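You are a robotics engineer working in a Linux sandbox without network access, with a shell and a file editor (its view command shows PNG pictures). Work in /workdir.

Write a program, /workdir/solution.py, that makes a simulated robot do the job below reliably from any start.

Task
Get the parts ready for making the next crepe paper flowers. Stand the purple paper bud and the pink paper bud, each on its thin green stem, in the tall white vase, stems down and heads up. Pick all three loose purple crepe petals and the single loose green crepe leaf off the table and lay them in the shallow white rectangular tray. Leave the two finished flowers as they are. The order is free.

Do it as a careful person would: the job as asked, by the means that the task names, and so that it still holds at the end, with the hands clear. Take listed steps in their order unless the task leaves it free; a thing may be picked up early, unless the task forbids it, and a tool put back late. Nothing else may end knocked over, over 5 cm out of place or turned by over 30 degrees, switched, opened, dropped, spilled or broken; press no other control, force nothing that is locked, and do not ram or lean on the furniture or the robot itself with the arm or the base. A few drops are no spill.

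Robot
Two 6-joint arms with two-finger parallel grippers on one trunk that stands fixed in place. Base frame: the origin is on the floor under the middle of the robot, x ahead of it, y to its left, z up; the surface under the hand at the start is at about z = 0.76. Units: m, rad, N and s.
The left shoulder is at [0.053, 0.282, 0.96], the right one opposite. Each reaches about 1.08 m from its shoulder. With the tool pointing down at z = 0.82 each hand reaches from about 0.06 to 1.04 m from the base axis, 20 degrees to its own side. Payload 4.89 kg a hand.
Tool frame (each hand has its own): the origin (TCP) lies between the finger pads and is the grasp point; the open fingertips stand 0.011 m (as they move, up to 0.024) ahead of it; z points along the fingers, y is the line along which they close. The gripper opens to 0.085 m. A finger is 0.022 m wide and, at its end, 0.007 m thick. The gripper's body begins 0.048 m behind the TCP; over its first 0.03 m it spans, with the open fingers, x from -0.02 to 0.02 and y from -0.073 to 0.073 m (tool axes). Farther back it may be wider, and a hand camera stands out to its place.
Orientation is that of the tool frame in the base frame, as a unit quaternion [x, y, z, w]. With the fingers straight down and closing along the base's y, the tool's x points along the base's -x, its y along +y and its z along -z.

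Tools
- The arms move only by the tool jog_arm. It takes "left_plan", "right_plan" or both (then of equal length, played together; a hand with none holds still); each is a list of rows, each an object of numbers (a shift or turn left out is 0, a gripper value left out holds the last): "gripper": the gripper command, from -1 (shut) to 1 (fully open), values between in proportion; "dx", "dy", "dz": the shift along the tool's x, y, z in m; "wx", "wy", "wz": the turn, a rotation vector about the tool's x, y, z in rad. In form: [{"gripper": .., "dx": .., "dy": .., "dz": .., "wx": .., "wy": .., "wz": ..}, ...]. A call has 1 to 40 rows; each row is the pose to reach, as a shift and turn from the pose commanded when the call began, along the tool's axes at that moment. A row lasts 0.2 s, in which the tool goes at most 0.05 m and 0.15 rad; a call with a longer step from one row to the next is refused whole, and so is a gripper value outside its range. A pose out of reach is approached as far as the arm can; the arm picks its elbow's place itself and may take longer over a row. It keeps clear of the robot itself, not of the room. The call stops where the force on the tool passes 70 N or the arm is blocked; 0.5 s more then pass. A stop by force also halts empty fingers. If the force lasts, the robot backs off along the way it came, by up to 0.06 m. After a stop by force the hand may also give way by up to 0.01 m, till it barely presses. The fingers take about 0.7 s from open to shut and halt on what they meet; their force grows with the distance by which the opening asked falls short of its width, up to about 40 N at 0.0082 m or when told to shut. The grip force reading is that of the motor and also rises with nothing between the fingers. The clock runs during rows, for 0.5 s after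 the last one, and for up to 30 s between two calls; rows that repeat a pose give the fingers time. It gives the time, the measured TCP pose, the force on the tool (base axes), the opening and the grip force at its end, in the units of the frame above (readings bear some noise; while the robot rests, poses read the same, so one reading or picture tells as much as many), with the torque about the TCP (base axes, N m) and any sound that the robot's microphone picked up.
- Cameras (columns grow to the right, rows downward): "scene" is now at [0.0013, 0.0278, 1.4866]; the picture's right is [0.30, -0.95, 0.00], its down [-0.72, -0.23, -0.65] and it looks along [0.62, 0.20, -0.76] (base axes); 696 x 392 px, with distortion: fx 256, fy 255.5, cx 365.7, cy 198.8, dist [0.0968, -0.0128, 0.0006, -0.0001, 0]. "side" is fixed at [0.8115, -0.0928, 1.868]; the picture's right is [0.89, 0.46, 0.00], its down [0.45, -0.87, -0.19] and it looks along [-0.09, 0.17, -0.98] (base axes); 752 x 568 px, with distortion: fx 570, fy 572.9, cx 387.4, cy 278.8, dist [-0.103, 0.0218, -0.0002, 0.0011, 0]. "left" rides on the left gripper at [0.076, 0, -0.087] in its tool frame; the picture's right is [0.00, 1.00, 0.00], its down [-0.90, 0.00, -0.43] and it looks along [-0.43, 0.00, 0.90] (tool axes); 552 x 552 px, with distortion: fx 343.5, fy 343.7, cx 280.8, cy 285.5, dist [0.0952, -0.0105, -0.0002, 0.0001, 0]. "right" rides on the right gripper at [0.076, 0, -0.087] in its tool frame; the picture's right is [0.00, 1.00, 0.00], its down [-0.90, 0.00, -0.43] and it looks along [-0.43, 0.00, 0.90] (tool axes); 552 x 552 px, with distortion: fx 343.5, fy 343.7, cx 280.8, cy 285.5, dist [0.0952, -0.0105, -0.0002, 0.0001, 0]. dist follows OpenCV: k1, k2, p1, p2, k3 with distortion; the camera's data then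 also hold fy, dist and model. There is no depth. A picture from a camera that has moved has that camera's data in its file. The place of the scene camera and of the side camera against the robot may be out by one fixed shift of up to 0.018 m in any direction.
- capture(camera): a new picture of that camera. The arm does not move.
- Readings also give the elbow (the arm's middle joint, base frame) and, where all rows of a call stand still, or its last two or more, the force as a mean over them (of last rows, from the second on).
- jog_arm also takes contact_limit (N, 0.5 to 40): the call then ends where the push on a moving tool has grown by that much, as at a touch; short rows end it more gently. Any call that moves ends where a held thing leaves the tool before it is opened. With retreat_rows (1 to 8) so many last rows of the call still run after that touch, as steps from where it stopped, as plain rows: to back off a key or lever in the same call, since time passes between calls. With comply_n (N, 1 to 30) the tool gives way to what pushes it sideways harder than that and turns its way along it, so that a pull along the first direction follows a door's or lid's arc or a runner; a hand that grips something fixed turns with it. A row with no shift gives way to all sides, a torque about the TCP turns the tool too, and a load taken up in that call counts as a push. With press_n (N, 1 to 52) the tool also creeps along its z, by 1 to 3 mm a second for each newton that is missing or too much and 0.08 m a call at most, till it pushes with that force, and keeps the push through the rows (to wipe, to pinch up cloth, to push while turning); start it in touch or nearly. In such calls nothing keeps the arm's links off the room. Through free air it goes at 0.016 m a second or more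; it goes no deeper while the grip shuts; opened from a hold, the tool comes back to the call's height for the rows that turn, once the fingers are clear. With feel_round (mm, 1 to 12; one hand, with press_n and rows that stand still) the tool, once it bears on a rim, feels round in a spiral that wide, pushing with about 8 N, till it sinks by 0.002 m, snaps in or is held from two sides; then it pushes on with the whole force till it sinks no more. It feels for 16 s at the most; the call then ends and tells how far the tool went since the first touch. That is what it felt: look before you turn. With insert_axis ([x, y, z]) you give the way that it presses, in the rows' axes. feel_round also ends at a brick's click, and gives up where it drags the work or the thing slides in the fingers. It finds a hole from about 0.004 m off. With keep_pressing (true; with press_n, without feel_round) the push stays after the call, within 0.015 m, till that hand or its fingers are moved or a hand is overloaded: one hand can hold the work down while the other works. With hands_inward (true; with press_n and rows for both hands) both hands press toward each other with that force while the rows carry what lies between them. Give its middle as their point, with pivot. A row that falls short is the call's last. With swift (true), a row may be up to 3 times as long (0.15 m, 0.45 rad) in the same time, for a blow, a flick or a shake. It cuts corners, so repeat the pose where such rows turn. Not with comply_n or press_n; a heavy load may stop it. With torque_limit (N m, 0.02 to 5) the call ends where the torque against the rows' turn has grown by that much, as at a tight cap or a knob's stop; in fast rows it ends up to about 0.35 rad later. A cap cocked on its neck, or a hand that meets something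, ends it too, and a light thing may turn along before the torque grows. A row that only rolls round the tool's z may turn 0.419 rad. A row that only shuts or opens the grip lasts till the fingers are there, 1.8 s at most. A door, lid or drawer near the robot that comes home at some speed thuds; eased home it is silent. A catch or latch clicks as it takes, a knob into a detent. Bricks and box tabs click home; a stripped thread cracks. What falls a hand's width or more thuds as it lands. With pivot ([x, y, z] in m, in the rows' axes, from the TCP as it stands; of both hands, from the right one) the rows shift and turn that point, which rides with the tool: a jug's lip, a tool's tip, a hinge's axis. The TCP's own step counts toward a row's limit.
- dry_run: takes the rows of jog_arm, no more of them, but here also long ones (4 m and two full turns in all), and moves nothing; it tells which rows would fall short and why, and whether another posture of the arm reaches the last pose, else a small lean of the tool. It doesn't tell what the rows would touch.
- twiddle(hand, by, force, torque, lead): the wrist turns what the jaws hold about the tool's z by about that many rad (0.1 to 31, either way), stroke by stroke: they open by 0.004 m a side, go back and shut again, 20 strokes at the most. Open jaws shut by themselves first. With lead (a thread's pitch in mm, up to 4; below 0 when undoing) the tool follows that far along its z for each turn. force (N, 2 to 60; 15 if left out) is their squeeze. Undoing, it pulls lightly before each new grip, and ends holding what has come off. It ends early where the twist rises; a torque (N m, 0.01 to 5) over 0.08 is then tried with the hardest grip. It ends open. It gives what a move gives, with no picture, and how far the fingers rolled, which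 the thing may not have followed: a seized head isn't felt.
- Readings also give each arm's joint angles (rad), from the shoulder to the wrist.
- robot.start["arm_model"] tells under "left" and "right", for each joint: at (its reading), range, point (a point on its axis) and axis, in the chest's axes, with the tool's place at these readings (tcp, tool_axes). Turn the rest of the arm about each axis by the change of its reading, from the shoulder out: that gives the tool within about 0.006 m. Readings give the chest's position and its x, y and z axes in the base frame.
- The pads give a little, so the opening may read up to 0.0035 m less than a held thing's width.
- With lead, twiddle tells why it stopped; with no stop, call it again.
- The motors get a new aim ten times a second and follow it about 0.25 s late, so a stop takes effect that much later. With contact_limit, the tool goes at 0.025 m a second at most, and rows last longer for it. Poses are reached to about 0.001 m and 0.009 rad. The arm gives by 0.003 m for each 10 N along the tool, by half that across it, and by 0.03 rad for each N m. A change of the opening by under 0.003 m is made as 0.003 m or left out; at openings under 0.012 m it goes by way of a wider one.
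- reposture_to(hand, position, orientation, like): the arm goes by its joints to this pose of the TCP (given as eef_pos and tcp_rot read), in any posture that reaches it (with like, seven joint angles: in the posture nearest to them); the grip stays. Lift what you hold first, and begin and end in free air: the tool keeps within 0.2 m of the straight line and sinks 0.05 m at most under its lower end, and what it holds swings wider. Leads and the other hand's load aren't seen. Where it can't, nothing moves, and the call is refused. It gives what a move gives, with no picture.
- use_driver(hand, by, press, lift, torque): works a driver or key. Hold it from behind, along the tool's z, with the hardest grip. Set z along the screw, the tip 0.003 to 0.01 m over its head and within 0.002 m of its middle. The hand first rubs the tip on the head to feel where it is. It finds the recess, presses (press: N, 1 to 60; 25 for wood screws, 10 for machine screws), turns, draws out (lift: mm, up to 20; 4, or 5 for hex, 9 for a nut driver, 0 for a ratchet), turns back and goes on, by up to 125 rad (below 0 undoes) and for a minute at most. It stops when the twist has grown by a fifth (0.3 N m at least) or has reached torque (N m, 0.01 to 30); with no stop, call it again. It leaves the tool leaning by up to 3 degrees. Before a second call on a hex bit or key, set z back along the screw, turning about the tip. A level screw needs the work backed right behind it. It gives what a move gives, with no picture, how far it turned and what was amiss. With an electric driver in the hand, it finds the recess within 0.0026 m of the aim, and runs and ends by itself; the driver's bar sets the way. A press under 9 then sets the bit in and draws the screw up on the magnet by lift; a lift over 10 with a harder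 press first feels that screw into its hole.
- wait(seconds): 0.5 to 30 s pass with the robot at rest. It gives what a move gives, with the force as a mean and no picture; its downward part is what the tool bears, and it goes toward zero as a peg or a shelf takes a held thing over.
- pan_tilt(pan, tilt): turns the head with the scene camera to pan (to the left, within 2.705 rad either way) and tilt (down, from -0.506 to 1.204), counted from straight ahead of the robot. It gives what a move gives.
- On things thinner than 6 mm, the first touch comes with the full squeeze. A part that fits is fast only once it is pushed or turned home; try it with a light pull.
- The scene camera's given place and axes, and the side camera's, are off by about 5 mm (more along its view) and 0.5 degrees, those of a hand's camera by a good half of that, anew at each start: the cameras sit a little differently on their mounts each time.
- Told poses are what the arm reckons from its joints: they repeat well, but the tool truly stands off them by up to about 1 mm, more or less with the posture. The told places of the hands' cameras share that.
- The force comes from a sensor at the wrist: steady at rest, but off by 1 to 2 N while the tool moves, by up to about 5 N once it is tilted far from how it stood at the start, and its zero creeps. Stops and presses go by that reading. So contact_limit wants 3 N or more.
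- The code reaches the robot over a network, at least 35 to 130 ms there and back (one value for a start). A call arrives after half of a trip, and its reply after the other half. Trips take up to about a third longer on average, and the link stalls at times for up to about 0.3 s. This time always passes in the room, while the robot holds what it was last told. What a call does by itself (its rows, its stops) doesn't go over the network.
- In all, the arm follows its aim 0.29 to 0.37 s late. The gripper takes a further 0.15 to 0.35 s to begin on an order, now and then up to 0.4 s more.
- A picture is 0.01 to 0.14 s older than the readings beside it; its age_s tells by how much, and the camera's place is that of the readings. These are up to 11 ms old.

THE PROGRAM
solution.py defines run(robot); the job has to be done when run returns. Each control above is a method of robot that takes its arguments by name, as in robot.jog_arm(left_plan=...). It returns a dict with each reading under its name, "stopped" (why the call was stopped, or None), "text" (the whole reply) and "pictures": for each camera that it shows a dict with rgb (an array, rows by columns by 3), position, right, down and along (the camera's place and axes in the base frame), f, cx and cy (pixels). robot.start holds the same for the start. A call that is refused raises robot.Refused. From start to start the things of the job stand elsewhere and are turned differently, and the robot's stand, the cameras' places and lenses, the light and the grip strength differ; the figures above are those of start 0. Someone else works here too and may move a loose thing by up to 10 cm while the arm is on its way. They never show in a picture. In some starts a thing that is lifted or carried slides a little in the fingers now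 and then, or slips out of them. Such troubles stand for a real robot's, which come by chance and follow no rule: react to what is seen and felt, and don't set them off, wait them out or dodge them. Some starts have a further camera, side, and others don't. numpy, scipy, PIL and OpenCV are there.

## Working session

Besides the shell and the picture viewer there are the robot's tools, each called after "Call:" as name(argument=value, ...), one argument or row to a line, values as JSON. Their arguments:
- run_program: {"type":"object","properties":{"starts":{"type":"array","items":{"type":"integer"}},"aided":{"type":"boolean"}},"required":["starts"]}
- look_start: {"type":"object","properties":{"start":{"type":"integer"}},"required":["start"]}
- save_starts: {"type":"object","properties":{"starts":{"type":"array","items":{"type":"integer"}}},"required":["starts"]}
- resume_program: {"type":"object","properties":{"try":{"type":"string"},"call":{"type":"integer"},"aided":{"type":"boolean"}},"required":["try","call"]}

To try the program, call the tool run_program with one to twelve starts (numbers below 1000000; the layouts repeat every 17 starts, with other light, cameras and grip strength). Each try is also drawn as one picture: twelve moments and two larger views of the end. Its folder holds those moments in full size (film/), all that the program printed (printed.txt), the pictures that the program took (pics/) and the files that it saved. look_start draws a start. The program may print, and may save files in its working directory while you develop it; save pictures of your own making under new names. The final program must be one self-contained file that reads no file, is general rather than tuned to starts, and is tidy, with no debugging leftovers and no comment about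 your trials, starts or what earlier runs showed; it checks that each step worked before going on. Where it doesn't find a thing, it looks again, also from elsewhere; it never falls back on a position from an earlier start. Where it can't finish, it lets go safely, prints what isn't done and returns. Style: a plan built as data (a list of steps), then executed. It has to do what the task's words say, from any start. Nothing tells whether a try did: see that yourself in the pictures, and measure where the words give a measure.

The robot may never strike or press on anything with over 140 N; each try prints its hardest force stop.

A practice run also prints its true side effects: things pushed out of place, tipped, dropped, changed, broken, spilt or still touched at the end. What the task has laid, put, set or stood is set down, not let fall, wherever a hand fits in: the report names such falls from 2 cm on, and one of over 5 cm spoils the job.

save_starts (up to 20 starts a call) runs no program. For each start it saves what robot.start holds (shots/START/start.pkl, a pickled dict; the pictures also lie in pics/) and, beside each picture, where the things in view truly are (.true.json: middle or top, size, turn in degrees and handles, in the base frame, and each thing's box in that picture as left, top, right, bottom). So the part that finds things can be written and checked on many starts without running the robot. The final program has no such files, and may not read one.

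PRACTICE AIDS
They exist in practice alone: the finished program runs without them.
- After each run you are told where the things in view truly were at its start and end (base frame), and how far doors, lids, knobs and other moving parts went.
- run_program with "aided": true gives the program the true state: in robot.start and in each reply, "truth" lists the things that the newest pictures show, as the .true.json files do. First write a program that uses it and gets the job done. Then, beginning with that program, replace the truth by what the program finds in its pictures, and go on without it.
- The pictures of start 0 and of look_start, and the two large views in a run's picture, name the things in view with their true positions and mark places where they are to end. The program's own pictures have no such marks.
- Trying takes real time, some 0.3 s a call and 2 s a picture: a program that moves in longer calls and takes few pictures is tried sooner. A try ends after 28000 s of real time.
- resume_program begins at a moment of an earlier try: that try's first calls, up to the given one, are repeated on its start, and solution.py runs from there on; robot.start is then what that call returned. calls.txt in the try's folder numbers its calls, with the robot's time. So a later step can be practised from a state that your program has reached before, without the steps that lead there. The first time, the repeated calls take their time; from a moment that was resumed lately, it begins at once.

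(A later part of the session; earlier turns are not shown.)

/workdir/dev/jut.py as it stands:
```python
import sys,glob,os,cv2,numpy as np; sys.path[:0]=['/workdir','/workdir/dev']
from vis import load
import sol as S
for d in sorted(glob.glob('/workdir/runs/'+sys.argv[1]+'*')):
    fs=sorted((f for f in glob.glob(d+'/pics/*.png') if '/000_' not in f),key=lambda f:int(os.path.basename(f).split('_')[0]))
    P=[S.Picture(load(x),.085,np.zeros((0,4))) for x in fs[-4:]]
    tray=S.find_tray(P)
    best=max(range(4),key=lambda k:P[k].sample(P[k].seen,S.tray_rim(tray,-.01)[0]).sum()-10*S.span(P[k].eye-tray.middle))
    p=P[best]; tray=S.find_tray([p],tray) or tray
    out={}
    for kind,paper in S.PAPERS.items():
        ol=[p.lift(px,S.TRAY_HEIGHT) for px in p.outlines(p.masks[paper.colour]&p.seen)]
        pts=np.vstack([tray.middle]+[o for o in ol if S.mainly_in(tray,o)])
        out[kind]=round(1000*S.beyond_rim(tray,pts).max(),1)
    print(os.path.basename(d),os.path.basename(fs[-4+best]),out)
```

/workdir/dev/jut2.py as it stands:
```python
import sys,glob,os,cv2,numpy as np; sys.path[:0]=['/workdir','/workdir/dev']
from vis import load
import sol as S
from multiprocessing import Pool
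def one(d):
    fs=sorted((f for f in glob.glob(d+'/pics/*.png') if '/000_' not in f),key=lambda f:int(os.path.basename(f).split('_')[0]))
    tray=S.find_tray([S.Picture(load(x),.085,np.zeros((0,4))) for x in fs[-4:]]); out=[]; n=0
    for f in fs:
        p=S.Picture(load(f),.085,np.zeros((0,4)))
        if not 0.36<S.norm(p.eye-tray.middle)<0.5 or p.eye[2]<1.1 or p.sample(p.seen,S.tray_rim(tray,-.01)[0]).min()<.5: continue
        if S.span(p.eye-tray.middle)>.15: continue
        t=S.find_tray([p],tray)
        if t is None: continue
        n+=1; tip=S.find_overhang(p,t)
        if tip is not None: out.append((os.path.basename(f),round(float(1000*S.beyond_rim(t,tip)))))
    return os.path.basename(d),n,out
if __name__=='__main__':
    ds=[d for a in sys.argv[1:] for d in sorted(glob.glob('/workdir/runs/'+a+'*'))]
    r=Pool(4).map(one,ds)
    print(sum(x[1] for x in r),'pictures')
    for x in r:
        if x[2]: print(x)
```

Call:
run_program(
  starts=[4021,18733,52290,86417,140052,273349,318804,460911,583126,704488,829375,951640],
  aided=false,
)

```text
start 4021: the program ran to its end; ended at 368 s after 214 calls; force stops 0; side effects: none; picture: runs/041_start4021/film.png
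truly, at the start (base frame, m): paper bud middle [0.784, -0.024, 0.767], turned -88.0 degrees; tall vase middle [0.858, -0.219, 0.855], turned 176.0 degrees; paper bud middle [0.825, -0.019, 0.767], turned -91.0 degrees; crepe petal middle [0.737, -0.364, 0.761], its own corners [[0.724, -0.339, 0.762], [0.718, -0.379, 0.762], [0.753, -0.383, 0.762], [0.755, -0.342, 0.762]], 100% lying open; petal tray middle [0.524, -0.248, 0.771], turned -12.0 degrees; crepe petal middle [0.567, -0.118, 0.761], its own corners [[0.541, -0.129, 0.762], [0.581, -0.139, 0.762], [0.587, -0.103, 0.762], [0.546, -0.098, 0.761]], 100% lying open; crepe petal middle [0.663, 0.006, 0.761], its own corners [[0.641, -0.012, 0.762], [0.681, -0.01, 0.762], [0.678, 0.025, 0.762], [0.638, 0.02, 0.761]], 100% lying open; crepe leaf middle [0.5, -0.4, 0.762], its own corners [[0.457, -0.414, 0.76], [0.531, -0.413, 0.76], [0.53, -0.386, 0.766], [0.457, -0.39, 0.766]], 100% lying open; florist wire middle [0.66, 0.253, 0.761]
truly, at the end (base frame, m): paper bud middle [0.861, -0.205, 0.89], turned 109.0 degrees; tall vase middle [0.858, -0.219, 0.855], turned 176.0 degrees; paper bud middle [0.873, -0.214, 0.89], turned 57.0 degrees; crepe petal middle [0.553, -0.264, 0.771], its own corners [[0.553, -0.237, 0.768], [0.531, -0.272, 0.766], [0.56, -0.286, 0.766], [0.574, -0.247, 0.768]], 98% lying open; petal tray middle [0.524, -0.248, 0.771], turned -12.0 degrees; crepe petal middle [0.516, -0.251, 0.779], its own corners [[0.523, -0.227, 0.77], [0.495, -0.257, 0.769], [0.52, -0.274, 0.782], [0.539, -0.238, 0.777]], 86% lying open; crepe petal middle [0.483, -0.227, 0.772], its own corners [[0.496, -0.25, 0.769], [0.498, -0.209, 0.766], [0.467, -0.212, 0.765], [0.474, -0.252, 0.77]], 92% lying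 open; crepe leaf middle [0.517, -0.243, 0.77], its own corners [[0.481, -0.269, 0.772], [0.549, -0.241, 0.777], [0.542, -0.221, 0.768], [0.473, -0.246, 0.764]], 100% lying open
truly, parts that move: glue gun switch turns from -12 (shut) to 12 (open) degrees: -12 at the start, -12 to -12 on the way, -12 at the end; glue gun trigger turns from 0 (shut) to 18 (open) degrees: -0 at the start, -0 to -0 on the way, -0 at the end; wire stand turns from 0 (shut) to 95 (open) degrees: 0.1 at the start, 0.1 to 0.1 on the way, 0.1 at the end; pliers handle turns from 0 (shut) to 24 (open) degrees: 12 at the start, 12 to 12 on the way, 12 at the end; top right bits cabinet drawer slides from 0 (shut) to 94 (open) mm: 0 at the start, 0 to 0 on the way, 0 at the end; second third bits cabinet drawer slides from 0 (shut) to 94 (open) mm: 0 at the start, 0 to 0 on the way, 0 at the end; second right bits cabinet drawer slides from 0 (shut) to 94 (open) mm: 0 at the start, 0 to 0 on the way, 0 at the end; third right bits cabinet drawer slides from 0 (shut) to 94 (open) mm: 0 at the start, 0 to 0 on the way, 0 at the end
The petals and the leaf lie in the tray, and both buds stand in the vase.

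start 18733: the program ran to its end; ended at 405 s after 232 calls; force stops 0; side effects: none; picture: runs/041_start18733/film.png
truly, at the start (base frame, m): paper bud middle [0.884, 0.026, 0.767], turned -88.0 degrees; tall vase middle [0.678, -0.233, 0.855], turned -157.0 degrees; paper bud middle [0.925, 0.031, 0.767], turned -91.0 degrees; crepe petal middle [0.837, -0.314, 0.761], its own corners [[0.824, -0.289, 0.762], [0.818, -0.329, 0.762], [0.853, -0.333, 0.762], [0.855, -0.292, 0.762]], 100% lying open; petal tray middle [0.418, 0.096, 0.771], turned -62.0 degrees; crepe petal middle [0.667, -0.068, 0.761], its own corners [[0.641, -0.079, 0.762], [0.681, -0.089, 0.762], [0.687, -0.053, 0.762], [0.646, -0.048, 0.761]], 100% lying open; crepe petal middle [0.763, 0.056, 0.761], its own corners [[0.741, 0.038, 0.762], [0.781, 0.04, 0.762], [0.778, 0.075, 0.762], [0.738, 0.07, 0.761]], 100% lying open; crepe leaf middle [0.6, -0.35, 0.762], its own corners [[0.557, -0.364, 0.76], [0.631, -0.363, 0.76], [0.63, -0.336, 0.766], [0.557, -0.34, 0.766]], 100% lying open
truly, at the end (base frame, m): paper bud middle [0.682, -0.229, 0.887], turned 51.0 degrees; tall vase middle [0.678, -0.233, 0.855], turned -157.0 degrees; paper bud middle [0.679, -0.227, 0.891], turned -24.0 degrees; crepe petal middle [0.421, 0.06, 0.773], its own corners [[0.438, 0.081, 0.771], [0.399, 0.068, 0.769], [0.412, 0.039, 0.766], [0.447, 0.06, 0.769]], 96% lying open; petal tray middle [0.418, 0.096, 0.771], turned -62.0 degrees; crepe petal middle [0.41, 0.088, 0.779], its own corners [[0.425, 0.109, 0.775], [0.388, 0.093, 0.772], [0.404, 0.065, 0.775], [0.436, 0.09, 0.776]], 90% lying open; crepe petal middle [0.414, 0.137, 0.77], its own corners [[0.397, 0.116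, 0.768], [0.435, 0.129, 0.766], [0.421, 0.159, 0.766], [0.386, 0.138, 0.767]], 99% lying open; crepe leaf middle [0.425, 0.092, 0.768], its own corners [[0.381, 0.097, 0.769], [0.449, 0.068, 0.766], [0.457, 0.095, 0.77], [0.386, 0.115, 0.772]], 100% lying open
truly, parts that move: glue gun switch turns from -12 (shut) to 12 (open) degrees: -12 at the start, -12 to -12 on the way, -12 at the end; glue gun trigger turns from 0 (shut) to 18 (open) degrees: -0 at the start, -0 to -0 on the way, -0 at the end; wire stand turns from 0 (shut) to 95 (open) degrees: 0.1 at the start, 0.1 to 0.1 on the way, 0.1 at the end; pliers handle turns from 0 (shut) to 24 (open) degrees: 12 at the start, 12 to 12 on the way, 12 at the end; second right bits cabinet drawer slides from 0 (shut) to 94 (open) mm: 0 at the start, 0 to 0 on the way, 0 at the end; third right bits cabinet drawer slides from 0 (shut) to 94 (open) mm: 0 at the start, 0 to 0 on the way, 0 at the end; bottom right bits cabinet drawer slides from 0 (shut) to 94 (open) mm: 0 at the start, 0 to 0 on the way, 0 at the end; top right bits cabinet drawer slides from 0 (shut) to 94 (open) mm: 0 at the start, 0 to 0 on the way, 0 at the end
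The petals and the leaf lie in the tray, and both buds stand in the vase.

start 52290: the program ran to its end; ended at 377 s after 219 calls; force stops 0; side effects: none; picture: runs/041_start52290/film.png
truly, at the start (base frame, m): paper bud middle [0.884, 0.026, 0.767], turned -88.0 degrees; tall vase middle [0.801, -0.055, 0.855], turned -179.0 degrees; paper bud middle [0.925, 0.031, 0.767], turned -91.0 degrees; crepe petal middle [0.837, -0.314, 0.761], its own corners [[0.824, -0.289, 0.762], [0.818, -0.329, 0.762], [0.853, -0.333, 0.762], [0.855, -0.292, 0.762]], 100% lying open; petal tray middle [0.546, 0.106, 0.771], turned -167.0 degrees; crepe petal middle [0.667, -0.068, 0.761], its own corners [[0.641, -0.079, 0.762], [0.681, -0.089, 0.762], [0.687, -0.053, 0.762], [0.646, -0.048, 0.761]], 100% lying open; crepe petal middle [0.763, 0.056, 0.761], its own corners [[0.741, 0.038, 0.762], [0.781, 0.04, 0.762], [0.778, 0.075, 0.762], [0.738, 0.07, 0.761]], 100% lying open; crepe leaf middle [0.6, -0.35, 0.762], its own corners [[0.557, -0.364, 0.76], [0.631, -0.363, 0.76], [0.63, -0.336, 0.766], [0.557, -0.34, 0.766]], 100% lying open
truly, at the end (base frame, m): paper bud middle [0.813, -0.05, 0.89], turned 42.0 degrees; tall vase middle [0.801, -0.055, 0.855], turned -179.0 degrees; paper bud middle [0.795, -0.045, 0.888], turned 65.0 degrees; crepe petal middle [0.598, 0.111, 0.772], its own corners [[0.575, 0.124, 0.77], [0.594, 0.089, 0.765], [0.62, 0.107, 0.765], [0.592, 0.137, 0.77]], 94% lying open; petal tray middle [0.546, 0.106, 0.771], turned -167.0 degrees; crepe petal middle [0.553, 0.093, 0.773], its own corners [[0.539, 0.115, 0.775], [0.539, 0.076, 0.765], [0.571, 0.08, 0.765], [0.56, 0.118, 0.774]], 93% lying open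; crepe petal middle [0.498, 0.11, 0.772], its own corners [[0.512, 0.088, 0.768], [0.511, 0.128, 0.767], [0.48, 0.123, 0.766], [0.49, 0.084, 0.768]], 91% lying open; crepe leaf middle [0.543, 0.101, 0.77], its own corners [[0.527, 0.06, 0.764], [0.569, 0.121, 0.771], [0.553, 0.132, 0.777], [0.508, 0.074, 0.772]], 98% lying open
truly, parts that move: glue gun switch turns from -12 (shut) to 12 (open) degrees: -12 at the start, -12 to -12 on the way, -12 at the end; glue gun trigger turns from 0 (shut) to 18 (open) degrees: -0 at the start, -0 to -0 on the way, -0 at the end; wire stand turns from 0 (shut) to 95 (open) degrees: 0.1 at the start, 0.1 to 0.1 on the way, 0.1 at the end; pliers handle turns from 0 (shut) to 24 (open) degrees: 12 at the start, 12 to 12 on the way, 12 at the end; top right bits cabinet drawer slides from 0 (shut) to 94 (open) mm: 0 at the start, 0 to 0 on the way, 0 at the end; second third bits cabinet drawer slides from 0 (shut) to 94 (open) mm: 0 at the start, 0 to 0 on the way, 0 at the end; top third bits cabinet drawer slides from 0 (shut) to 94 (open) mm: 0 at the start, 0 to 0 on the way, 0 at the end; second right bits cabinet drawer slides from 0 (shut) to 94 (open) mm: 0 at the start, 0 to 0 on the way, 0 at the end
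The petals and the leaf lie in the tray, and both buds stand in the vase.

start 86417: the program ran to its end; ended at 382 s after 227 calls; force stops 0; side effects: none; picture: runs/041_start86417/film.png
truly, at the start (base frame, m): paper bud middle [0.934, 0.126, 0.767], turned -88.0 degrees; tall vase middle [0.768, -0.057, 0.855], turned 60.0 degrees; paper bud middle [0.975, 0.131, 0.767], turned -91.0 degrees; crepe petal middle [0.887, -0.214, 0.761], its own corners [[0.874, -0.189, 0.762], [0.868, -0.229, 0.762], [0.903, -0.233, 0.762], [0.905, -0.192, 0.762]], 100% lying open; petal tray middle [0.541, -0.017, 0.771], turned -16.0 degrees; crepe petal middle [0.717, 0.032, 0.761], its own corners [[0.691, 0.02, 0.762], [0.731, 0.011, 0.762], [0.737, 0.047, 0.762], [0.696, 0.052, 0.761]], 100% lying open; crepe petal middle [0.813, 0.156, 0.761], its own corners [[0.791, 0.138, 0.762], [0.832, 0.139, 0.762], [0.828, 0.175, 0.762], [0.788, 0.17, 0.761]], 100% lying open; crepe leaf middle [0.65, -0.25, 0.762], its own corners [[0.607, -0.264, 0.76], [0.681, -0.264, 0.76], [0.68, -0.236, 0.766], [0.606, -0.24, 0.766]], 100% lying open
truly, at the end (base frame, m): paper bud middle [0.773, -0.053, 0.887], turned 70.0 degrees; tall vase middle [0.768, -0.057, 0.855], turned 60.0 degrees; paper bud middle [0.769, -0.051, 0.891], turned -5.0 degrees; crepe petal middle [0.531, -0.031, 0.776], its own corners [[0.529, -0.005, 0.779], [0.511, -0.04, 0.768], [0.541, -0.051, 0.767], [0.55, -0.012, 0.778]], 95% lying open; petal tray middle [0.541, -0.017, 0.771], turned -16.0 degrees; crepe petal middle [0.572, -0.022, 0.776], its own corners [[0.575, -0.047, 0.766], [0.593, -0.01, 0.77], [0.561, -0.001, 0.777], [0.553, -0.04, 0.771]], 93% lying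 open; crepe petal middle [0.509, -0.004, 0.774], its own corners [[0.51, -0.03, 0.769], [0.531, 0.005, 0.771], [0.501, 0.017, 0.768], [0.49, -0.022, 0.768]], 94% lying open; crepe leaf middle [0.533, -0.017, 0.769], its own corners [[0.498, -0.044, 0.767], [0.566, -0.017, 0.773], [0.558, 0.006, 0.771], [0.489, -0.02, 0.767]], 100% lying open
truly, parts that move: glue gun switch turns from -12 (shut) to 12 (open) degrees: -12 at the start, -12 to -12 on the way, -12 at the end; glue gun trigger turns from 0 (shut) to 18 (open) degrees: -0 at the start, -0 to -0 on the way, -0 at the end; wire stand turns from 0 (shut) to 95 (open) degrees: 0.1 at the start, 0.1 to 0.1 on the way, 0.1 at the end; pliers handle turns from 0 (shut) to 24 (open) degrees: 12 at the start, 12 to 12 on the way, 12 at the end; top right bits cabinet drawer slides from 0 (shut) to 94 (open) mm: 0 at the start, 0 to 0 on the way, 0 at the end
The petals and the leaf lie in the tray, and both buds stand in the vase.

start 140052: the program ran to its end; ended at 388 s after 223 calls; force stops 0; side effects: none; picture: runs/041_start140052/film.png
truly, at the start (base frame, m): paper bud middle [0.934, 0.126, 0.767], turned -88.0 degrees; tall vase middle [0.768, -0.057, 0.855], turned 60.0 degrees; paper bud middle [0.975, 0.131, 0.767], turned -91.0 degrees; crepe petal middle [0.887, -0.214, 0.761], its own corners [[0.874, -0.189, 0.762], [0.868, -0.229, 0.762], [0.903, -0.233, 0.762], [0.905, -0.192, 0.762]], 100% lying open; petal tray middle [0.541, -0.017, 0.771], turned -16.0 degrees; crepe petal middle [0.717, 0.032, 0.761], its own corners [[0.691, 0.02, 0.762], [0.731, 0.011, 0.762], [0.737, 0.047, 0.762], [0.696, 0.052, 0.761]], 100% lying open; crepe petal middle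 [0.813, 0.156, 0.761], its own corners [[0.791, 0.138, 0.762], [0.832, 0.139, 0.762], [0.828, 0.175, 0.762], [0.788, 0.17, 0.761]], 100% lying open; crepe leaf middle [0.65, -0.25, 0.762], its own corners [[0.607, -0.264, 0.76], [0.681, -0.264, 0.76], [0.68, -0.236, 0.766], [0.606, -0.24, 0.766]], 100% lying open
truly, at the end (base frame, m): paper bud middle [0.775, -0.049, 0.888], turned 82.0 degrees; tall vase middle [0.77, -0.057, 0.855], turned 64.0 degrees; paper bud middle [0.772, -0.053, 0.891], turned 0.0 degrees; crepe petal middle [0.53, -0.024, 0.773], its own corners [[0.534, 0.003, 0.773], [0.509, -0.028, 0.765], [0.535, -0.045, 0.765], [0.553, -0.009, 0.773]], 92% lying open; petal tray middle [0.541, -0.016, 0.771], turned -15.0 degrees; crepe petal middle [0.577, -0.026, 0.774], its own corners [[0.578, -0.051, 0.765], [0.599, -0.017, 0.771], [0.569, -0.003, 0.773], [0.556, -0.042, 0.768]], 92% lying open; crepe petal middle [0.502, 0.009, 0.777], its own corners [[0.509, -0.017, 0.779], [0.522, 0.022, 0.773], [0.491, 0.026, 0.765], [0.488, -0.014, 0.774]], 88% lying open; crepe leaf middle [0.536, -0.011, 0.769], its own corners [[0.495, -0.029, 0.764], [0.568, -0.018, 0.77], [0.565, 0.006, 0.774], [0.492, -0.005, 0.77]], 100% lying open
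truly, parts that move: glue gun switch turns from -12 (shut) to 12 (open) degrees: -12 at the start, -12 to -12 on the way, -12 at the end; glue gun trigger turns from 0 (shut) to 18 (open) degrees: -0 at the start, -0 to -0 on the way, -0 at the end; wire stand turns from 0 (shut) to 95 (open) degrees: 0.1 at the start, 0.1 to 0.1 on the way, 0.1 at the end; pliers handle turns from 0 (shut) to 24 (open) degrees: 12 at the start, 12 to 12 on the way, 12 at the end; second right bits cabinet drawer slides from 0 (shut) to 94 (open) mm: 0 at the start, 0 to 0 on the way, 0 at the end; bottom right bits cabinet drawer slides from 0 (shut) to 94 (open) mm: 0 at the start, 0 to 0 on the way, 0 at the end
The petals and the leaf lie in the tray, and both buds stand in the vase.

start 273349: the program ran to its end; ended at 378 s after 222 calls; force stops 0; side effects: none; picture: runs/041_start273349/film.png
truly, at the start (base frame, m): paper bud middle [0.934, 0.126, 0.767], turned -88.0 degrees; tall vase middle [0.768, -0.057, 0.855], turned 60.0 degrees; paper bud middle [0.975, 0.131, 0.767], turned -91.0 degrees; crepe petal middle [0.887, -0.214, 0.761], its own corners [[0.874, -0.189, 0.762], [0.868, -0.229, 0.762], [0.903, -0.233, 0.762], [0.905, -0.192, 0.762]], 100% lying open; petal tray middle [0.541, -0.017, 0.771], turned -16.0 degrees; crepe petal middle [0.717, 0.032, 0.761], its own corners [[0.691, 0.02, 0.762], [0.731, 0.011, 0.762], [0.737, 0.047, 0.762], [0.696, 0.052, 0.761]], 100% lying open; crepe petal middle [0.813, 0.156, 0.761], its own corners [[0.791, 0.138, 0.762], [0.832, 0.139, 0.762], [0.828, 0.175, 0.762], [0.788, 0.17, 0.761]], 100% lying open; crepe leaf middle [0.65, -0.25, 0.762], its own corners [[0.607, -0.264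, 0.76], [0.681, -0.264, 0.76], [0.68, -0.236, 0.766], [0.606, -0.24, 0.766]], 100% lying open
truly, at the end (base frame, m): paper bud middle [0.773, -0.054, 0.887], turned 43.0 degrees; tall vase middle [0.768, -0.057, 0.855], turned 60.0 degrees; paper bud middle [0.763, -0.059, 0.89], turned 29.0 degrees; crepe petal middle [0.539, -0.032, 0.773], its own corners [[0.536, -0.005, 0.774], [0.518, -0.04, 0.766], [0.548, -0.051, 0.764], [0.557, -0.012, 0.773]], 94% lying open; petal tray middle [0.541, -0.017, 0.771], turned -16.0 degrees; crepe petal middle [0.583, -0.024, 0.775], its own corners [[0.585, -0.05, 0.766], [0.603, -0.014, 0.771], [0.573, -0.003, 0.774], [0.564, -0.042, 0.768]], 92% lying open; crepe petal middle [0.509, -0.001, 0.777], its own corners [[0.513, -0.027, 0.775], [0.53, 0.01, 0.777], [0.501, 0.02, 0.768], [0.492, -0.02, 0.768]], 89% lying open; crepe leaf middle [0.54, -0.018, 0.769], its own corners [[0.506, -0.046, 0.764], [0.573, -0.016, 0.77], [0.563, 0.004, 0.776], [0.496, -0.025, 0.771]], 100% lying open
truly, parts that move: glue gun switch turns from -12 (shut) to 12 (open) degrees: -12 at the start, -12 to -12 on the way, -12 at the end; glue gun trigger turns from 0 (shut) to 18 (open) degrees: -0 at the start, -0 to -0 on the way, -0 at the end; wire stand turns from 0 (shut) to 95 (open) degrees: 0.1 at the start, 0.1 to 0.1 on the way, 0.1 at the end; pliers handle turns from 0 (shut) to 24 (open) degrees: 12 at the start, 12 to 12 on the way, 12 at the end; second right bits cabinet drawer slides from 0 (shut) to 94 (open) mm: 0 at the start, 0 to 0 on the way, 0 at the end
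The petals and the leaf lie in the tray, and both buds stand in the vase.

start 318804: the program ran to its end; ended at 377 s after 230 calls; force stops 0; side effects: none; picture: runs/041_start318804/film.png
truly, at the start (base frame, m): paper bud middle [0.884, 0.076, 0.767], turned -88.0 degrees; tall vase middle [0.784, -0.054, 0.855], turned 74.0 degrees; paper bud middle [0.925, 0.081, 0.767], turned -91.0 degrees; crepe petal middle [0.837, -0.264, 0.761], its own corners [[0.824, -0.239, 0.762], [0.818, -0.279, 0.762], [0.853, -0.283, 0.762], [0.855, -0.242, 0.762]], 100% lying open; petal tray middle [0.449, 0.13, 0.771], turned 52.0 degrees; crepe petal middle [0.667, -0.018, 0.761], its own corners [[0.641, -0.029, 0.762], [0.681, -0.039, 0.762], [0.687, -0.003, 0.762], [0.646, 0.002, 0.761]], 100% lying open; crepe petal middle [0.763, 0.106, 0.761], its own corners [[0.741, 0.088, 0.762], [0.781, 0.09, 0.762], [0.778, 0.125, 0.762], [0.738, 0.12, 0.761]], 100% lying open; crepe leaf middle [0.6, -0.3, 0.762], its own corners [[0.557, -0.314, 0.76], [0.631, -0.313, 0.76], [0.63, -0.286, 0.766], [0.557, -0.29, 0.766]], 100% lying open
truly, at the end (base frame, m): paper bud middle [0.791, -0.051, 0.887], turned 69.0 degrees; tall vase middle [0.784, -0.054, 0.855], turned 74.0 degrees; paper bud middle [0.791, -0.058, 0.888], turned 19.0 degrees; crepe petal middle [0.437, 0.102, 0.775], its own corners [[0.412, 0.107, 0.767], [0.443, 0.08, 0.769], [0.459, 0.107, 0.774], [0.423, 0.125, 0.77]], 92% lying open; petal tray middle [0.45, 0.129, 0.771], turned 51.0 degrees; crepe petal middle [0.458, 0.127, 0.78], its own corners [[0.433, 0.132, 0.773], [0.462, 0.104, 0.779], [0.481, 0.129, 0.778], [0.447, 0.15, 0.772]], 94% lying open; crepe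 petal middle [0.479, 0.156, 0.774], its own corners [[0.453, 0.158, 0.769], [0.485, 0.133, 0.775], [0.501, 0.16, 0.768], [0.465, 0.178, 0.766]], 93% lying open; crepe leaf middle [0.452, 0.129, 0.769], its own corners [[0.412, 0.112, 0.768], [0.484, 0.122, 0.775], [0.482, 0.146, 0.77], [0.409, 0.137, 0.766]], 100% lying open
truly, parts that move: glue gun switch turns from -12 (shut) to 12 (open) degrees: -12 at the start, -12 to -12 on the way, -12 at the end; glue gun trigger turns from 0 (shut) to 18 (open) degrees: -0 at the start, -0 to -0 on the way, -0 at the end; wire stand turns from 0 (shut) to 95 (open) degrees: 0.1 at the start, 0.1 to 0.1 on the way, 0.1 at the end; top right bits cabinet drawer slides from 0 (shut) to 94 (open) mm: 0 at the start, 0 to 0 on the way, 0 at the end; second right bits cabinet drawer slides from 0 (shut) to 94 (open) mm: 0 at the start, 0 to 0 on the way, 0 at the end; top third bits cabinet drawer slides from 0 (shut) to 94 (open) mm: 0 at the start, 0 to 0 on the way, 0 at the end; third right bits cabinet drawer slides from 0 (shut) to 94 (open) mm: 0 at the start, 0 to 0 on the way, 0 at the end
The petals and the leaf lie in the tray, and both buds stand in the vase.

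start 460911: the program ran to its end; ended at 379 s after 217 calls; force stops 0; side effects: none; picture: runs/041_start460911/film.png
truly, at the start (base frame, m): paper bud middle [0.934, 0.126, 0.767], turned -88.0 degrees; tall vase middle [0.791, -0.155, 0.855], turned 172.0 degrees; paper bud middle [0.975, 0.131, 0.767], turned -91.0 degrees; crepe petal middle [0.887, -0.214, 0.761], its own corners [[0.874, -0.189, 0.762], [0.868, -0.229, 0.762], [0.903, -0.233, 0.762], [0.905, -0.192, 0.762]], 100% lying open; petal tray middle [0.558, 0.065, 0.771], turned 111.0 degrees; crepe petal middle [0.717, 0.032, 0.761], its own corners [[0.691, 0.021, 0.762], [0.731, 0.011, 0.762], [0.737, 0.047, 0.762], [0.696, 0.052, 0.761]], 100% lying open; crepe petal middle [0.813, 0.156, 0.761], its own corners [[0.791, 0.138, 0.762], [0.831, 0.14, 0.762], [0.828, 0.175, 0.762], [0.788, 0.17, 0.761]], 100% lying open; crepe leaf middle [0.65, -0.25, 0.762], its own corners [[0.607, -0.264, 0.76], [0.681, -0.263, 0.76], [0.68, -0.236, 0.766], [0.607, -0.24, 0.766]], 100% lying open
truly, at the end (base frame, m): paper bud middle [0.802, -0.147, 0.889], turned 80.0 degrees; tall vase middle [0.791, -0.155, 0.855], turned 172.0 degrees; paper bud middle [0.8, -0.156, 0.889], turned -5.0 degrees; crepe petal middle [0.554, 0.063, 0.775], its own corners [[0.537, 0.042, 0.773], [0.574, 0.059, 0.765], [0.565, 0.081, 0.767], [0.527, 0.069, 0.777]], 93% lying open; petal tray middle [0.558, 0.065, 0.771], turned 111.0 degrees; crepe petal middle [0.584, 0.03, 0.771], its own corners [[0.563, 0.013, 0.768], [0.603, 0.018, 0.766], [0.596, 0.05, 0.766], [0.557, 0.036, 0.768]], 100% lying open; crepe petal middle [0.557, 0.101, 0.777], its own corners [[0.538, 0.082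, 0.774], [0.578, 0.092, 0.769], [0.567, 0.123, 0.775], [0.53, 0.105, 0.777]], 97% lying open; crepe leaf middle [0.55, 0.067, 0.769], its own corners [[0.548, 0.024, 0.764], [0.57, 0.094, 0.769], [0.546, 0.101, 0.773], [0.525, 0.031, 0.77]], 100% lying open
truly, parts that move: glue gun switch turns from -12 (shut) to 12 (open) degrees: -12 at the start, -12 to -12 on the way, -12 at the end; glue gun trigger turns from 0 (shut) to 18 (open) degrees: -0 at the start, -0 to -0 on the way, -0 at the end; wire stand turns from 0 (shut) to 95 (open) degrees: 0.1 at the start, 0.1 to 0.1 on the way, 0.1 at the end; pliers handle turns from 0 (shut) to 24 (open) degrees: 12 at the start, 12 to 12 on the way, 12 at the end; second right bits cabinet drawer slides from 0 (shut) to 94 (open) mm: 0 at the start, 0 to 0 on the way, 0 at the end; bottom right bits cabinet drawer slides from 0 (shut) to 94 (open) mm: 0 at the start, 0 to 0 on the way, 0 at the end
The petals and the leaf lie in the tray, and both buds stand in the vase.

start 583126: the program ran to its end; ended at 360 s after 212 calls; force stops 0; side effects: none; picture: runs/041_start583126/film.png
truly, at the start (base frame, m): paper bud middle [0.784, -0.024, 0.767], turned -88.0 degrees; tall vase middle [0.858, -0.219, 0.855], turned 176.0 degrees; paper bud middle [0.825, -0.019, 0.767], turned -91.0 degrees; crepe petal middle [0.737, -0.364, 0.761], its own corners [[0.724, -0.339, 0.762], [0.718, -0.379, 0.762], [0.753, -0.383, 0.762], [0.755, -0.342, 0.762]], 100% lying open; petal tray middle [0.524, -0.248, 0.771], turned -12.0 degrees; crepe petal middle [0.567, -0.118, 0.761], its own corners [[0.541, -0.13, 0.762], [0.581, -0.139, 0.762], [0.587, -0.103, 0.762], [0.546, -0.098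, 0.761]], 100% lying open; crepe petal middle [0.663, 0.006, 0.761], its own corners [[0.641, -0.012, 0.762], [0.681, -0.011, 0.762], [0.678, 0.025, 0.762], [0.638, 0.02, 0.761]], 100% lying open; crepe leaf middle [0.5, -0.4, 0.762], its own corners [[0.457, -0.414, 0.76], [0.531, -0.414, 0.76], [0.53, -0.386, 0.766], [0.456, -0.39, 0.766]], 100% lying open
truly, at the end (base frame, m): paper bud middle [0.863, -0.216, 0.887], turned 39.0 degrees; tall vase middle [0.858, -0.219, 0.855], turned 176.0 degrees; paper bud middle [0.858, -0.226, 0.889], turned 10.0 degrees; crepe petal middle [0.558, -0.268, 0.771], its own corners [[0.554, -0.241, 0.768], [0.538, -0.278, 0.766], [0.568, -0.288, 0.766], [0.576, -0.248, 0.768]], 96% lying open; petal tray middle [0.524, -0.248, 0.771], turned -12.0 degrees; crepe petal middle [0.518, -0.251, 0.779], its own corners [[0.524, -0.227, 0.768], [0.498, -0.258, 0.77], [0.523, -0.273, 0.782], [0.54, -0.237, 0.776]], 85% lying open; crepe petal middle [0.485, -0.224, 0.771], its own corners [[0.491, -0.25, 0.769], [0.505, -0.212, 0.766], [0.473, -0.204, 0.766], [0.467, -0.245, 0.768]], 100% lying open; crepe leaf middle [0.519, -0.241, 0.77], its own corners [[0.482, -0.267, 0.771], [0.551, -0.24, 0.776], [0.544, -0.22, 0.769], [0.475, -0.244, 0.764]], 100% lying open
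truly, parts that move: glue gun trigger turns from 0 (shut) to 18 (open) degrees: -0 at the start, -0 to -0 on the way, -0 at the end; glue gun switch turns from -12 (shut) to 12 (open) degrees: -12 at the start, -12 to -12 on the way, -12 at the end; wire stand turns from 0 (shut) to 95 (open) degrees: 0.1 at the start, 0.1 to 0.1 on the way, 0.1 at the end; pliers handle turns from 0 (shut) to 24 (open) degrees: 12 at the start, 12 to 12 on the way, 12 at the end; top right bits cabinet drawer slides from 0 (shut) to 94 (open) mm: 0 at the start, 0 to 0 on the way, 0 at the end; second third bits cabinet drawer slides from 0 (shut) to 94 (open) mm: 0 at the start, 0 to 0 on the way, 0 at the end; second right bits cabinet drawer slides from 0 (shut) to 94 (open) mm: 0 at the start, 0 to 0 on the way, 0 at the end; third right bits cabinet drawer slides from 0 (shut) to 94 (open) mm: 0 at the start, 0 to 0 on the way, 0 at the end
The petals and the leaf lie in the tray, and both buds stand in the vase.

start 704488: the program ran to its end; ended at 402 s after 232 calls; force stops 0; side effects: none; picture: runs/041_start704488/film.png
truly, at the start (base frame, m): paper bud middle [0.834, 0.126, 0.767], turned -88.0 degrees; tall vase middle [0.673, -0.144, 0.855], turned -45.0 degrees; paper bud middle [0.875, 0.131, 0.767], turned -91.0 degrees; crepe petal middle [0.787, -0.214, 0.761], its own corners [[0.774, -0.189, 0.762], [0.768, -0.229, 0.762], [0.803, -0.233, 0.762], [0.805, -0.192, 0.762]], 100% lying open; petal tray middle [0.555, 0.212, 0.771], turned 25.0 degrees; crepe petal middle [0.617, 0.032, 0.761], its own corners [[0.591, 0.021, 0.762], [0.631, 0.011, 0.762], [0.637, 0.047, 0.762], [0.596, 0.052, 0.761]], 100% lying open; crepe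 petal middle [0.713, 0.156, 0.761], its own corners [[0.691, 0.138, 0.762], [0.731, 0.14, 0.762], [0.728, 0.175, 0.762], [0.688, 0.17, 0.761]], 100% lying open; crepe leaf middle [0.55, -0.25, 0.762], its own corners [[0.507, -0.264, 0.76], [0.581, -0.263, 0.76], [0.58, -0.236, 0.766], [0.507, -0.24, 0.766]], 100% lying open
truly, at the end (base frame, m): paper bud middle [0.686, -0.137, 0.89], turned 72.0 degrees; tall vase middle [0.673, -0.144, 0.855], turned -45.0 degrees; paper bud middle [0.682, -0.153, 0.888], turned 22.0 degrees; crepe petal middle [0.595, 0.223, 0.773], its own corners [[0.575, 0.24, 0.766], [0.586, 0.202, 0.773], [0.616, 0.214, 0.771], [0.596, 0.249, 0.765]], 94% lying open; petal tray middle [0.555, 0.212, 0.771], turned 25.0 degrees; crepe petal middle [0.56, 0.207, 0.777], its own corners [[0.538, 0.22, 0.77], [0.555, 0.184, 0.778], [0.582, 0.202, 0.773], [0.556, 0.232, 0.767]], 90% lying open; crepe petal middle [0.521, 0.214, 0.775], its own corners [[0.542, 0.198, 0.771], [0.526, 0.236, 0.767], [0.499, 0.219, 0.77], [0.524, 0.187, 0.774]], 93% lying open; crepe leaf middle [0.555, 0.207, 0.769], its own corners [[0.512, 0.198, 0.77], [0.585, 0.194, 0.776], [0.587, 0.216, 0.768], [0.514, 0.222, 0.764]], 100% lying open
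truly, parts that move: glue gun switch turns from -12 (shut) to 12 (open) degrees: -12 at the start, -12 to -12 on the way, -12 at the end; glue gun trigger turns from 0 (shut) to 18 (open) degrees: -0 at the start, -0 to -0 on the way, -0 at the end; wire stand turns from 0 (shut) to 95 (open) degrees: 0.1 at the start, 0.1 to 0.1 on the way, 0.1 at the end; top right bits cabinet drawer slides from 0 (shut) to 94 (open) mm: 0 at the start, 0 to 0 on the way, 0 at the end; second right bits cabinet drawer slides from 0 (shut) to 94 (open) mm: 0 at the start, 0 to 0 on the way, 0 at the end; third right bits cabinet drawer slides from 0 (shut) to 94 (open) mm: 0 at the start, 0 to 0 on the way, 0 at the end
The petals and the leaf lie in the tray, and both buds stand in the vase.

start 829375: the program ran to its end; ended at 383 s after 212 calls; force stops 0; side effects: none; picture: runs/041_start829375/film.png
truly, at the start (base frame, m): paper bud middle [0.784, 0.026, 0.767], turned -88.0 degrees; tall vase middle [0.425, -0.149, 0.855], turned -15.0 degrees; paper bud middle [0.825, 0.031, 0.767], turned -91.0 degrees; crepe petal middle [0.737, -0.314, 0.761], its own corners [[0.724, -0.289, 0.762], [0.718, -0.329, 0.762], [0.753, -0.333, 0.762], [0.755, -0.292, 0.762]], 100% lying open; petal tray middle [0.486, 0.072, 0.771], turned -113.0 degrees; crepe petal middle [0.567, -0.068, 0.761], its own corners [[0.541, -0.08, 0.762], [0.581, -0.089, 0.762], [0.587, -0.053, 0.762], [0.546, -0.048, 0.761]], 100% lying open; crepe petal middle [0.663, 0.056, 0.761], its own corners [[0.641, 0.038, 0.762], [0.681, 0.039, 0.762], [0.678, 0.075, 0.762], [0.638, 0.07, 0.761]], 100% lying open; crepe leaf middle [0.5, -0.35, 0.762], its own corners [[0.457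, -0.364, 0.76], [0.531, -0.364, 0.76], [0.53, -0.336, 0.766], [0.456, -0.34, 0.766]], 100% lying open; florist wire middle [0.66, 0.303, 0.761]
truly, at the end (base frame, m): paper bud middle [0.419, -0.137, 0.89], turned 139.0 degrees; tall vase middle [0.425, -0.149, 0.855], turned -15.0 degrees; paper bud middle [0.432, -0.137, 0.89], turned 92.0 degrees; crepe petal middle [0.511, 0.107, 0.774], its own corners [[0.485, 0.103, 0.768], [0.523, 0.087, 0.772], [0.531, 0.117, 0.769], [0.491, 0.124, 0.766]], 94% lying open; petal tray middle [0.487, 0.071, 0.771], turned -113.0 degrees; crepe petal middle [0.494, 0.072, 0.776], its own corners [[0.469, 0.069, 0.766], [0.503, 0.051, 0.777], [0.516, 0.081, 0.775], [0.478, 0.09, 0.764]], 89% lying open; crepe petal middle [0.481, 0.034, 0.776], its own corners [[0.455, 0.033, 0.768], [0.492, 0.015, 0.768], [0.503, 0.044, 0.775], [0.463, 0.054, 0.773]], 94% lying open; crepe leaf middle [0.488, 0.065, 0.769], its own corners [[0.453, 0.037, 0.769], [0.52, 0.067, 0.776], [0.512, 0.089, 0.768], [0.444, 0.06, 0.765]], 100% lying open
truly, parts that move: glue gun trigger turns from 0 (shut) to 18 (open) degrees: -0 at the start, -0 to -0 on the way, -0 at the end; wire stand turns from 0 (shut) to 95 (open) degrees: 0.1 at the start, 0.1 to 0.1 on the way, 0.1 at the end; glue gun switch turns from -12 (shut) to 12 (open) degrees: -12 at the start, -12 to -12 on the way, -12 at the end; pliers handle turns from 0 (shut) to 24 (open) degrees: 12 at the start, 12 to 12 on the way, 12 at the end; top right bits cabinet drawer slides from 0 (shut) to 94 (open) mm: 0 at the start, 0 to 0 on the way, 0 at the end; second right bits cabinet drawer slides from 0 (shut) to 94 (open) mm: 0 at the start, 0 to 0 on the way, 0 at the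 end; third right bits cabinet drawer slides from 0 (shut) to 94 (open) mm: 0 at the start, 0 to 0 on the way, 0 at the end
The petals and the leaf lie in the tray, and both buds stand in the vase.

start 951640: the program ran to its end; ended at 394 s after 226 calls; force stops 0; side effects: none; picture: runs/041_start951640/film.png
truly, at the start (base frame, m): paper bud middle [0.884, 0.076, 0.767], turned -88.0 degrees; tall vase middle [0.775, 0.021, 0.855], turned 171.0 degrees; paper bud middle [0.925, 0.081, 0.767], turned -91.0 degrees; crepe petal middle [0.837, -0.264, 0.761], its own corners [[0.824, -0.239, 0.762], [0.818, -0.279, 0.762], [0.853, -0.283, 0.762], [0.855, -0.242, 0.762]], 100% lying open; petal tray middle [0.521, -0.122, 0.771], turned -64.0 degrees; crepe petal middle [0.667, -0.018, 0.761], its own corners [[0.641, -0.029, 0.762], [0.681, -0.039, 0.762], [0.687, -0.003, 0.762], [0.646, 0.002, 0.761]], 100% lying open; crepe petal middle [0.763, 0.106, 0.761], its own corners [[0.741, 0.088, 0.762], [0.781, 0.09, 0.762], [0.778, 0.125, 0.762], [0.738, 0.12, 0.761]], 100% lying open; crepe leaf middle [0.6, -0.3, 0.762], its own corners [[0.557, -0.314, 0.76], [0.631, -0.313, 0.76], [0.63, -0.286, 0.766], [0.557, -0.29, 0.766]], 100% lying open
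truly, at the end (base frame, m): paper bud middle [0.785, 0.024, 0.888], turned 76.0 degrees; tall vase middle [0.775, 0.021, 0.855], turned 171.0 degrees; paper bud middle [0.774, 0.017, 0.891], turned 53.0 degrees; crepe petal middle [0.508, -0.126, 0.776], its own corners [[0.528, -0.108, 0.779], [0.489, -0.115, 0.768], [0.499, -0.145, 0.766], [0.535, -0.128, 0.777]], 92% lying open; petal tray middle [0.521, -0.122, 0.771], turned -64.0 degrees; crepe petal middle [0.541, -0.152, 0.779], its own corners [[0.524, -0.169, 0.766], [0.562, -0.161, 0.779], [0.551, -0.131, 0.781], [0.517, -0.148, 0.767]], 88% lying open; crepe petal middle [0.512, -0.085, 0.776], its own corners [[0.494, -0.105, 0.775], [0.533, -0.096, 0.776], [0.523, -0.067, 0.767], [0.486, -0.084, 0.77]], 93% lying open; crepe leaf middle [0.518, -0.128, 0.769], its own corners [[0.478, -0.108, 0.764], [0.532, -0.158, 0.77], [0.548, -0.141, 0.775], [0.494, -0.091, 0.771]], 100% lying open
truly, parts that move: glue gun switch turns from -12 (shut) to 12 (open) degrees: -12 at the start, -12 to -12 on the way, -12 at the end; glue gun trigger turns from 0 (shut) to 18 (open) degrees: -0 at the start, -0 to -0 on the way, -0 at the end; wire stand turns from 0 (shut) to 95 (open) degrees: 0.1 at the start, 0.1 to 0.1 on the way, 0.1 at the end; top right bits cabinet drawer slides from 0 (shut) to 94 (open) mm: 0 at the start, 0 to 0 on the way, 0 at the end; second third bits cabinet drawer slides from 0 (shut) to 94 (open) mm: 0 at the start, 0 to 0 on the way, 0 at the end; second right bits cabinet drawer slides from 0 (shut) to 94 (open) mm: 0 at the start, 0 to 0 on the way, 0 at the end; top third bits cabinet drawer slides from 0 (shut) to 94 (open) mm: 0 at the start, 0 to 0 on the way, 0 at the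 end
The petals and the leaf lie in the tray, and both buds stand in the vase.
```

```bash
cd /workdir && python dev/ends.py 041 && python dev/jut.py 041 && OMP_NUM_THREADS=1 python dev/jut2.py 041 && for d in runs/041_*; do echo $d $(wc -l < $d/printed.txt); done | tr '\n' ' '; cmp solution.py dev/final_v3.py && echo same
```

```text
041_start140052 251_left.png {'petal': np.float64(-6.8), 'leaf': np.float64(-5.3)}
041_start18733 261_left.png {'petal': np.float64(-3.9), 'leaf': np.float64(-5.1)}
041_start273349 252_right.png {'petal': np.float64(-6.2), 'leaf': np.float64(-5.2)}
041_start318804 258_left.png {'petal': np.float64(-11.8), 'leaf': np.float64(-9.0)}
041_start4021 244_right.png {'petal': np.float64(-11.8), 'leaf': np.float64(-11.6)}
041_start460911 244_left.png {'petal': np.float64(-10.0), 'leaf': np.float64(-5.9)}
041_start52290 246_left.png {'petal': np.float64(-5.5), 'leaf': np.float64(-11.1)}
041_start583126 240_right.png {'petal': np.float64(-9.3), 'leaf': np.float64(-13.3)}
041_start704488 260_left.png {'petal': np.float64(-6.0), 'leaf': np.float64(-12.3)}
041_start829375 239_left.png {'petal': np.float64(-10.8), 'leaf': np.float64(-10.1)}
041_start86417 256_right.png {'petal': np.float64(-6.3), 'leaf': np.float64(-7.1)}
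041_start951640 258_right.png {'petal': np.float64(-7.6), 'leaf': np.float64(-20.3)}
97 pictures
('041_start18733', 9, [('101_left.png', 7)])
runs/041_start140052 1 runs/041_start18733 1 runs/041_start273349 1 runs/041_start318804 1 runs/041_start4021 1 runs/041_start460911 1 runs/041_start52290 1 runs/041_start583126 1 runs/041_start704488 1 runs/041_start829375 1 runs/041_start86417 1 runs/041_start951640 1 same
```

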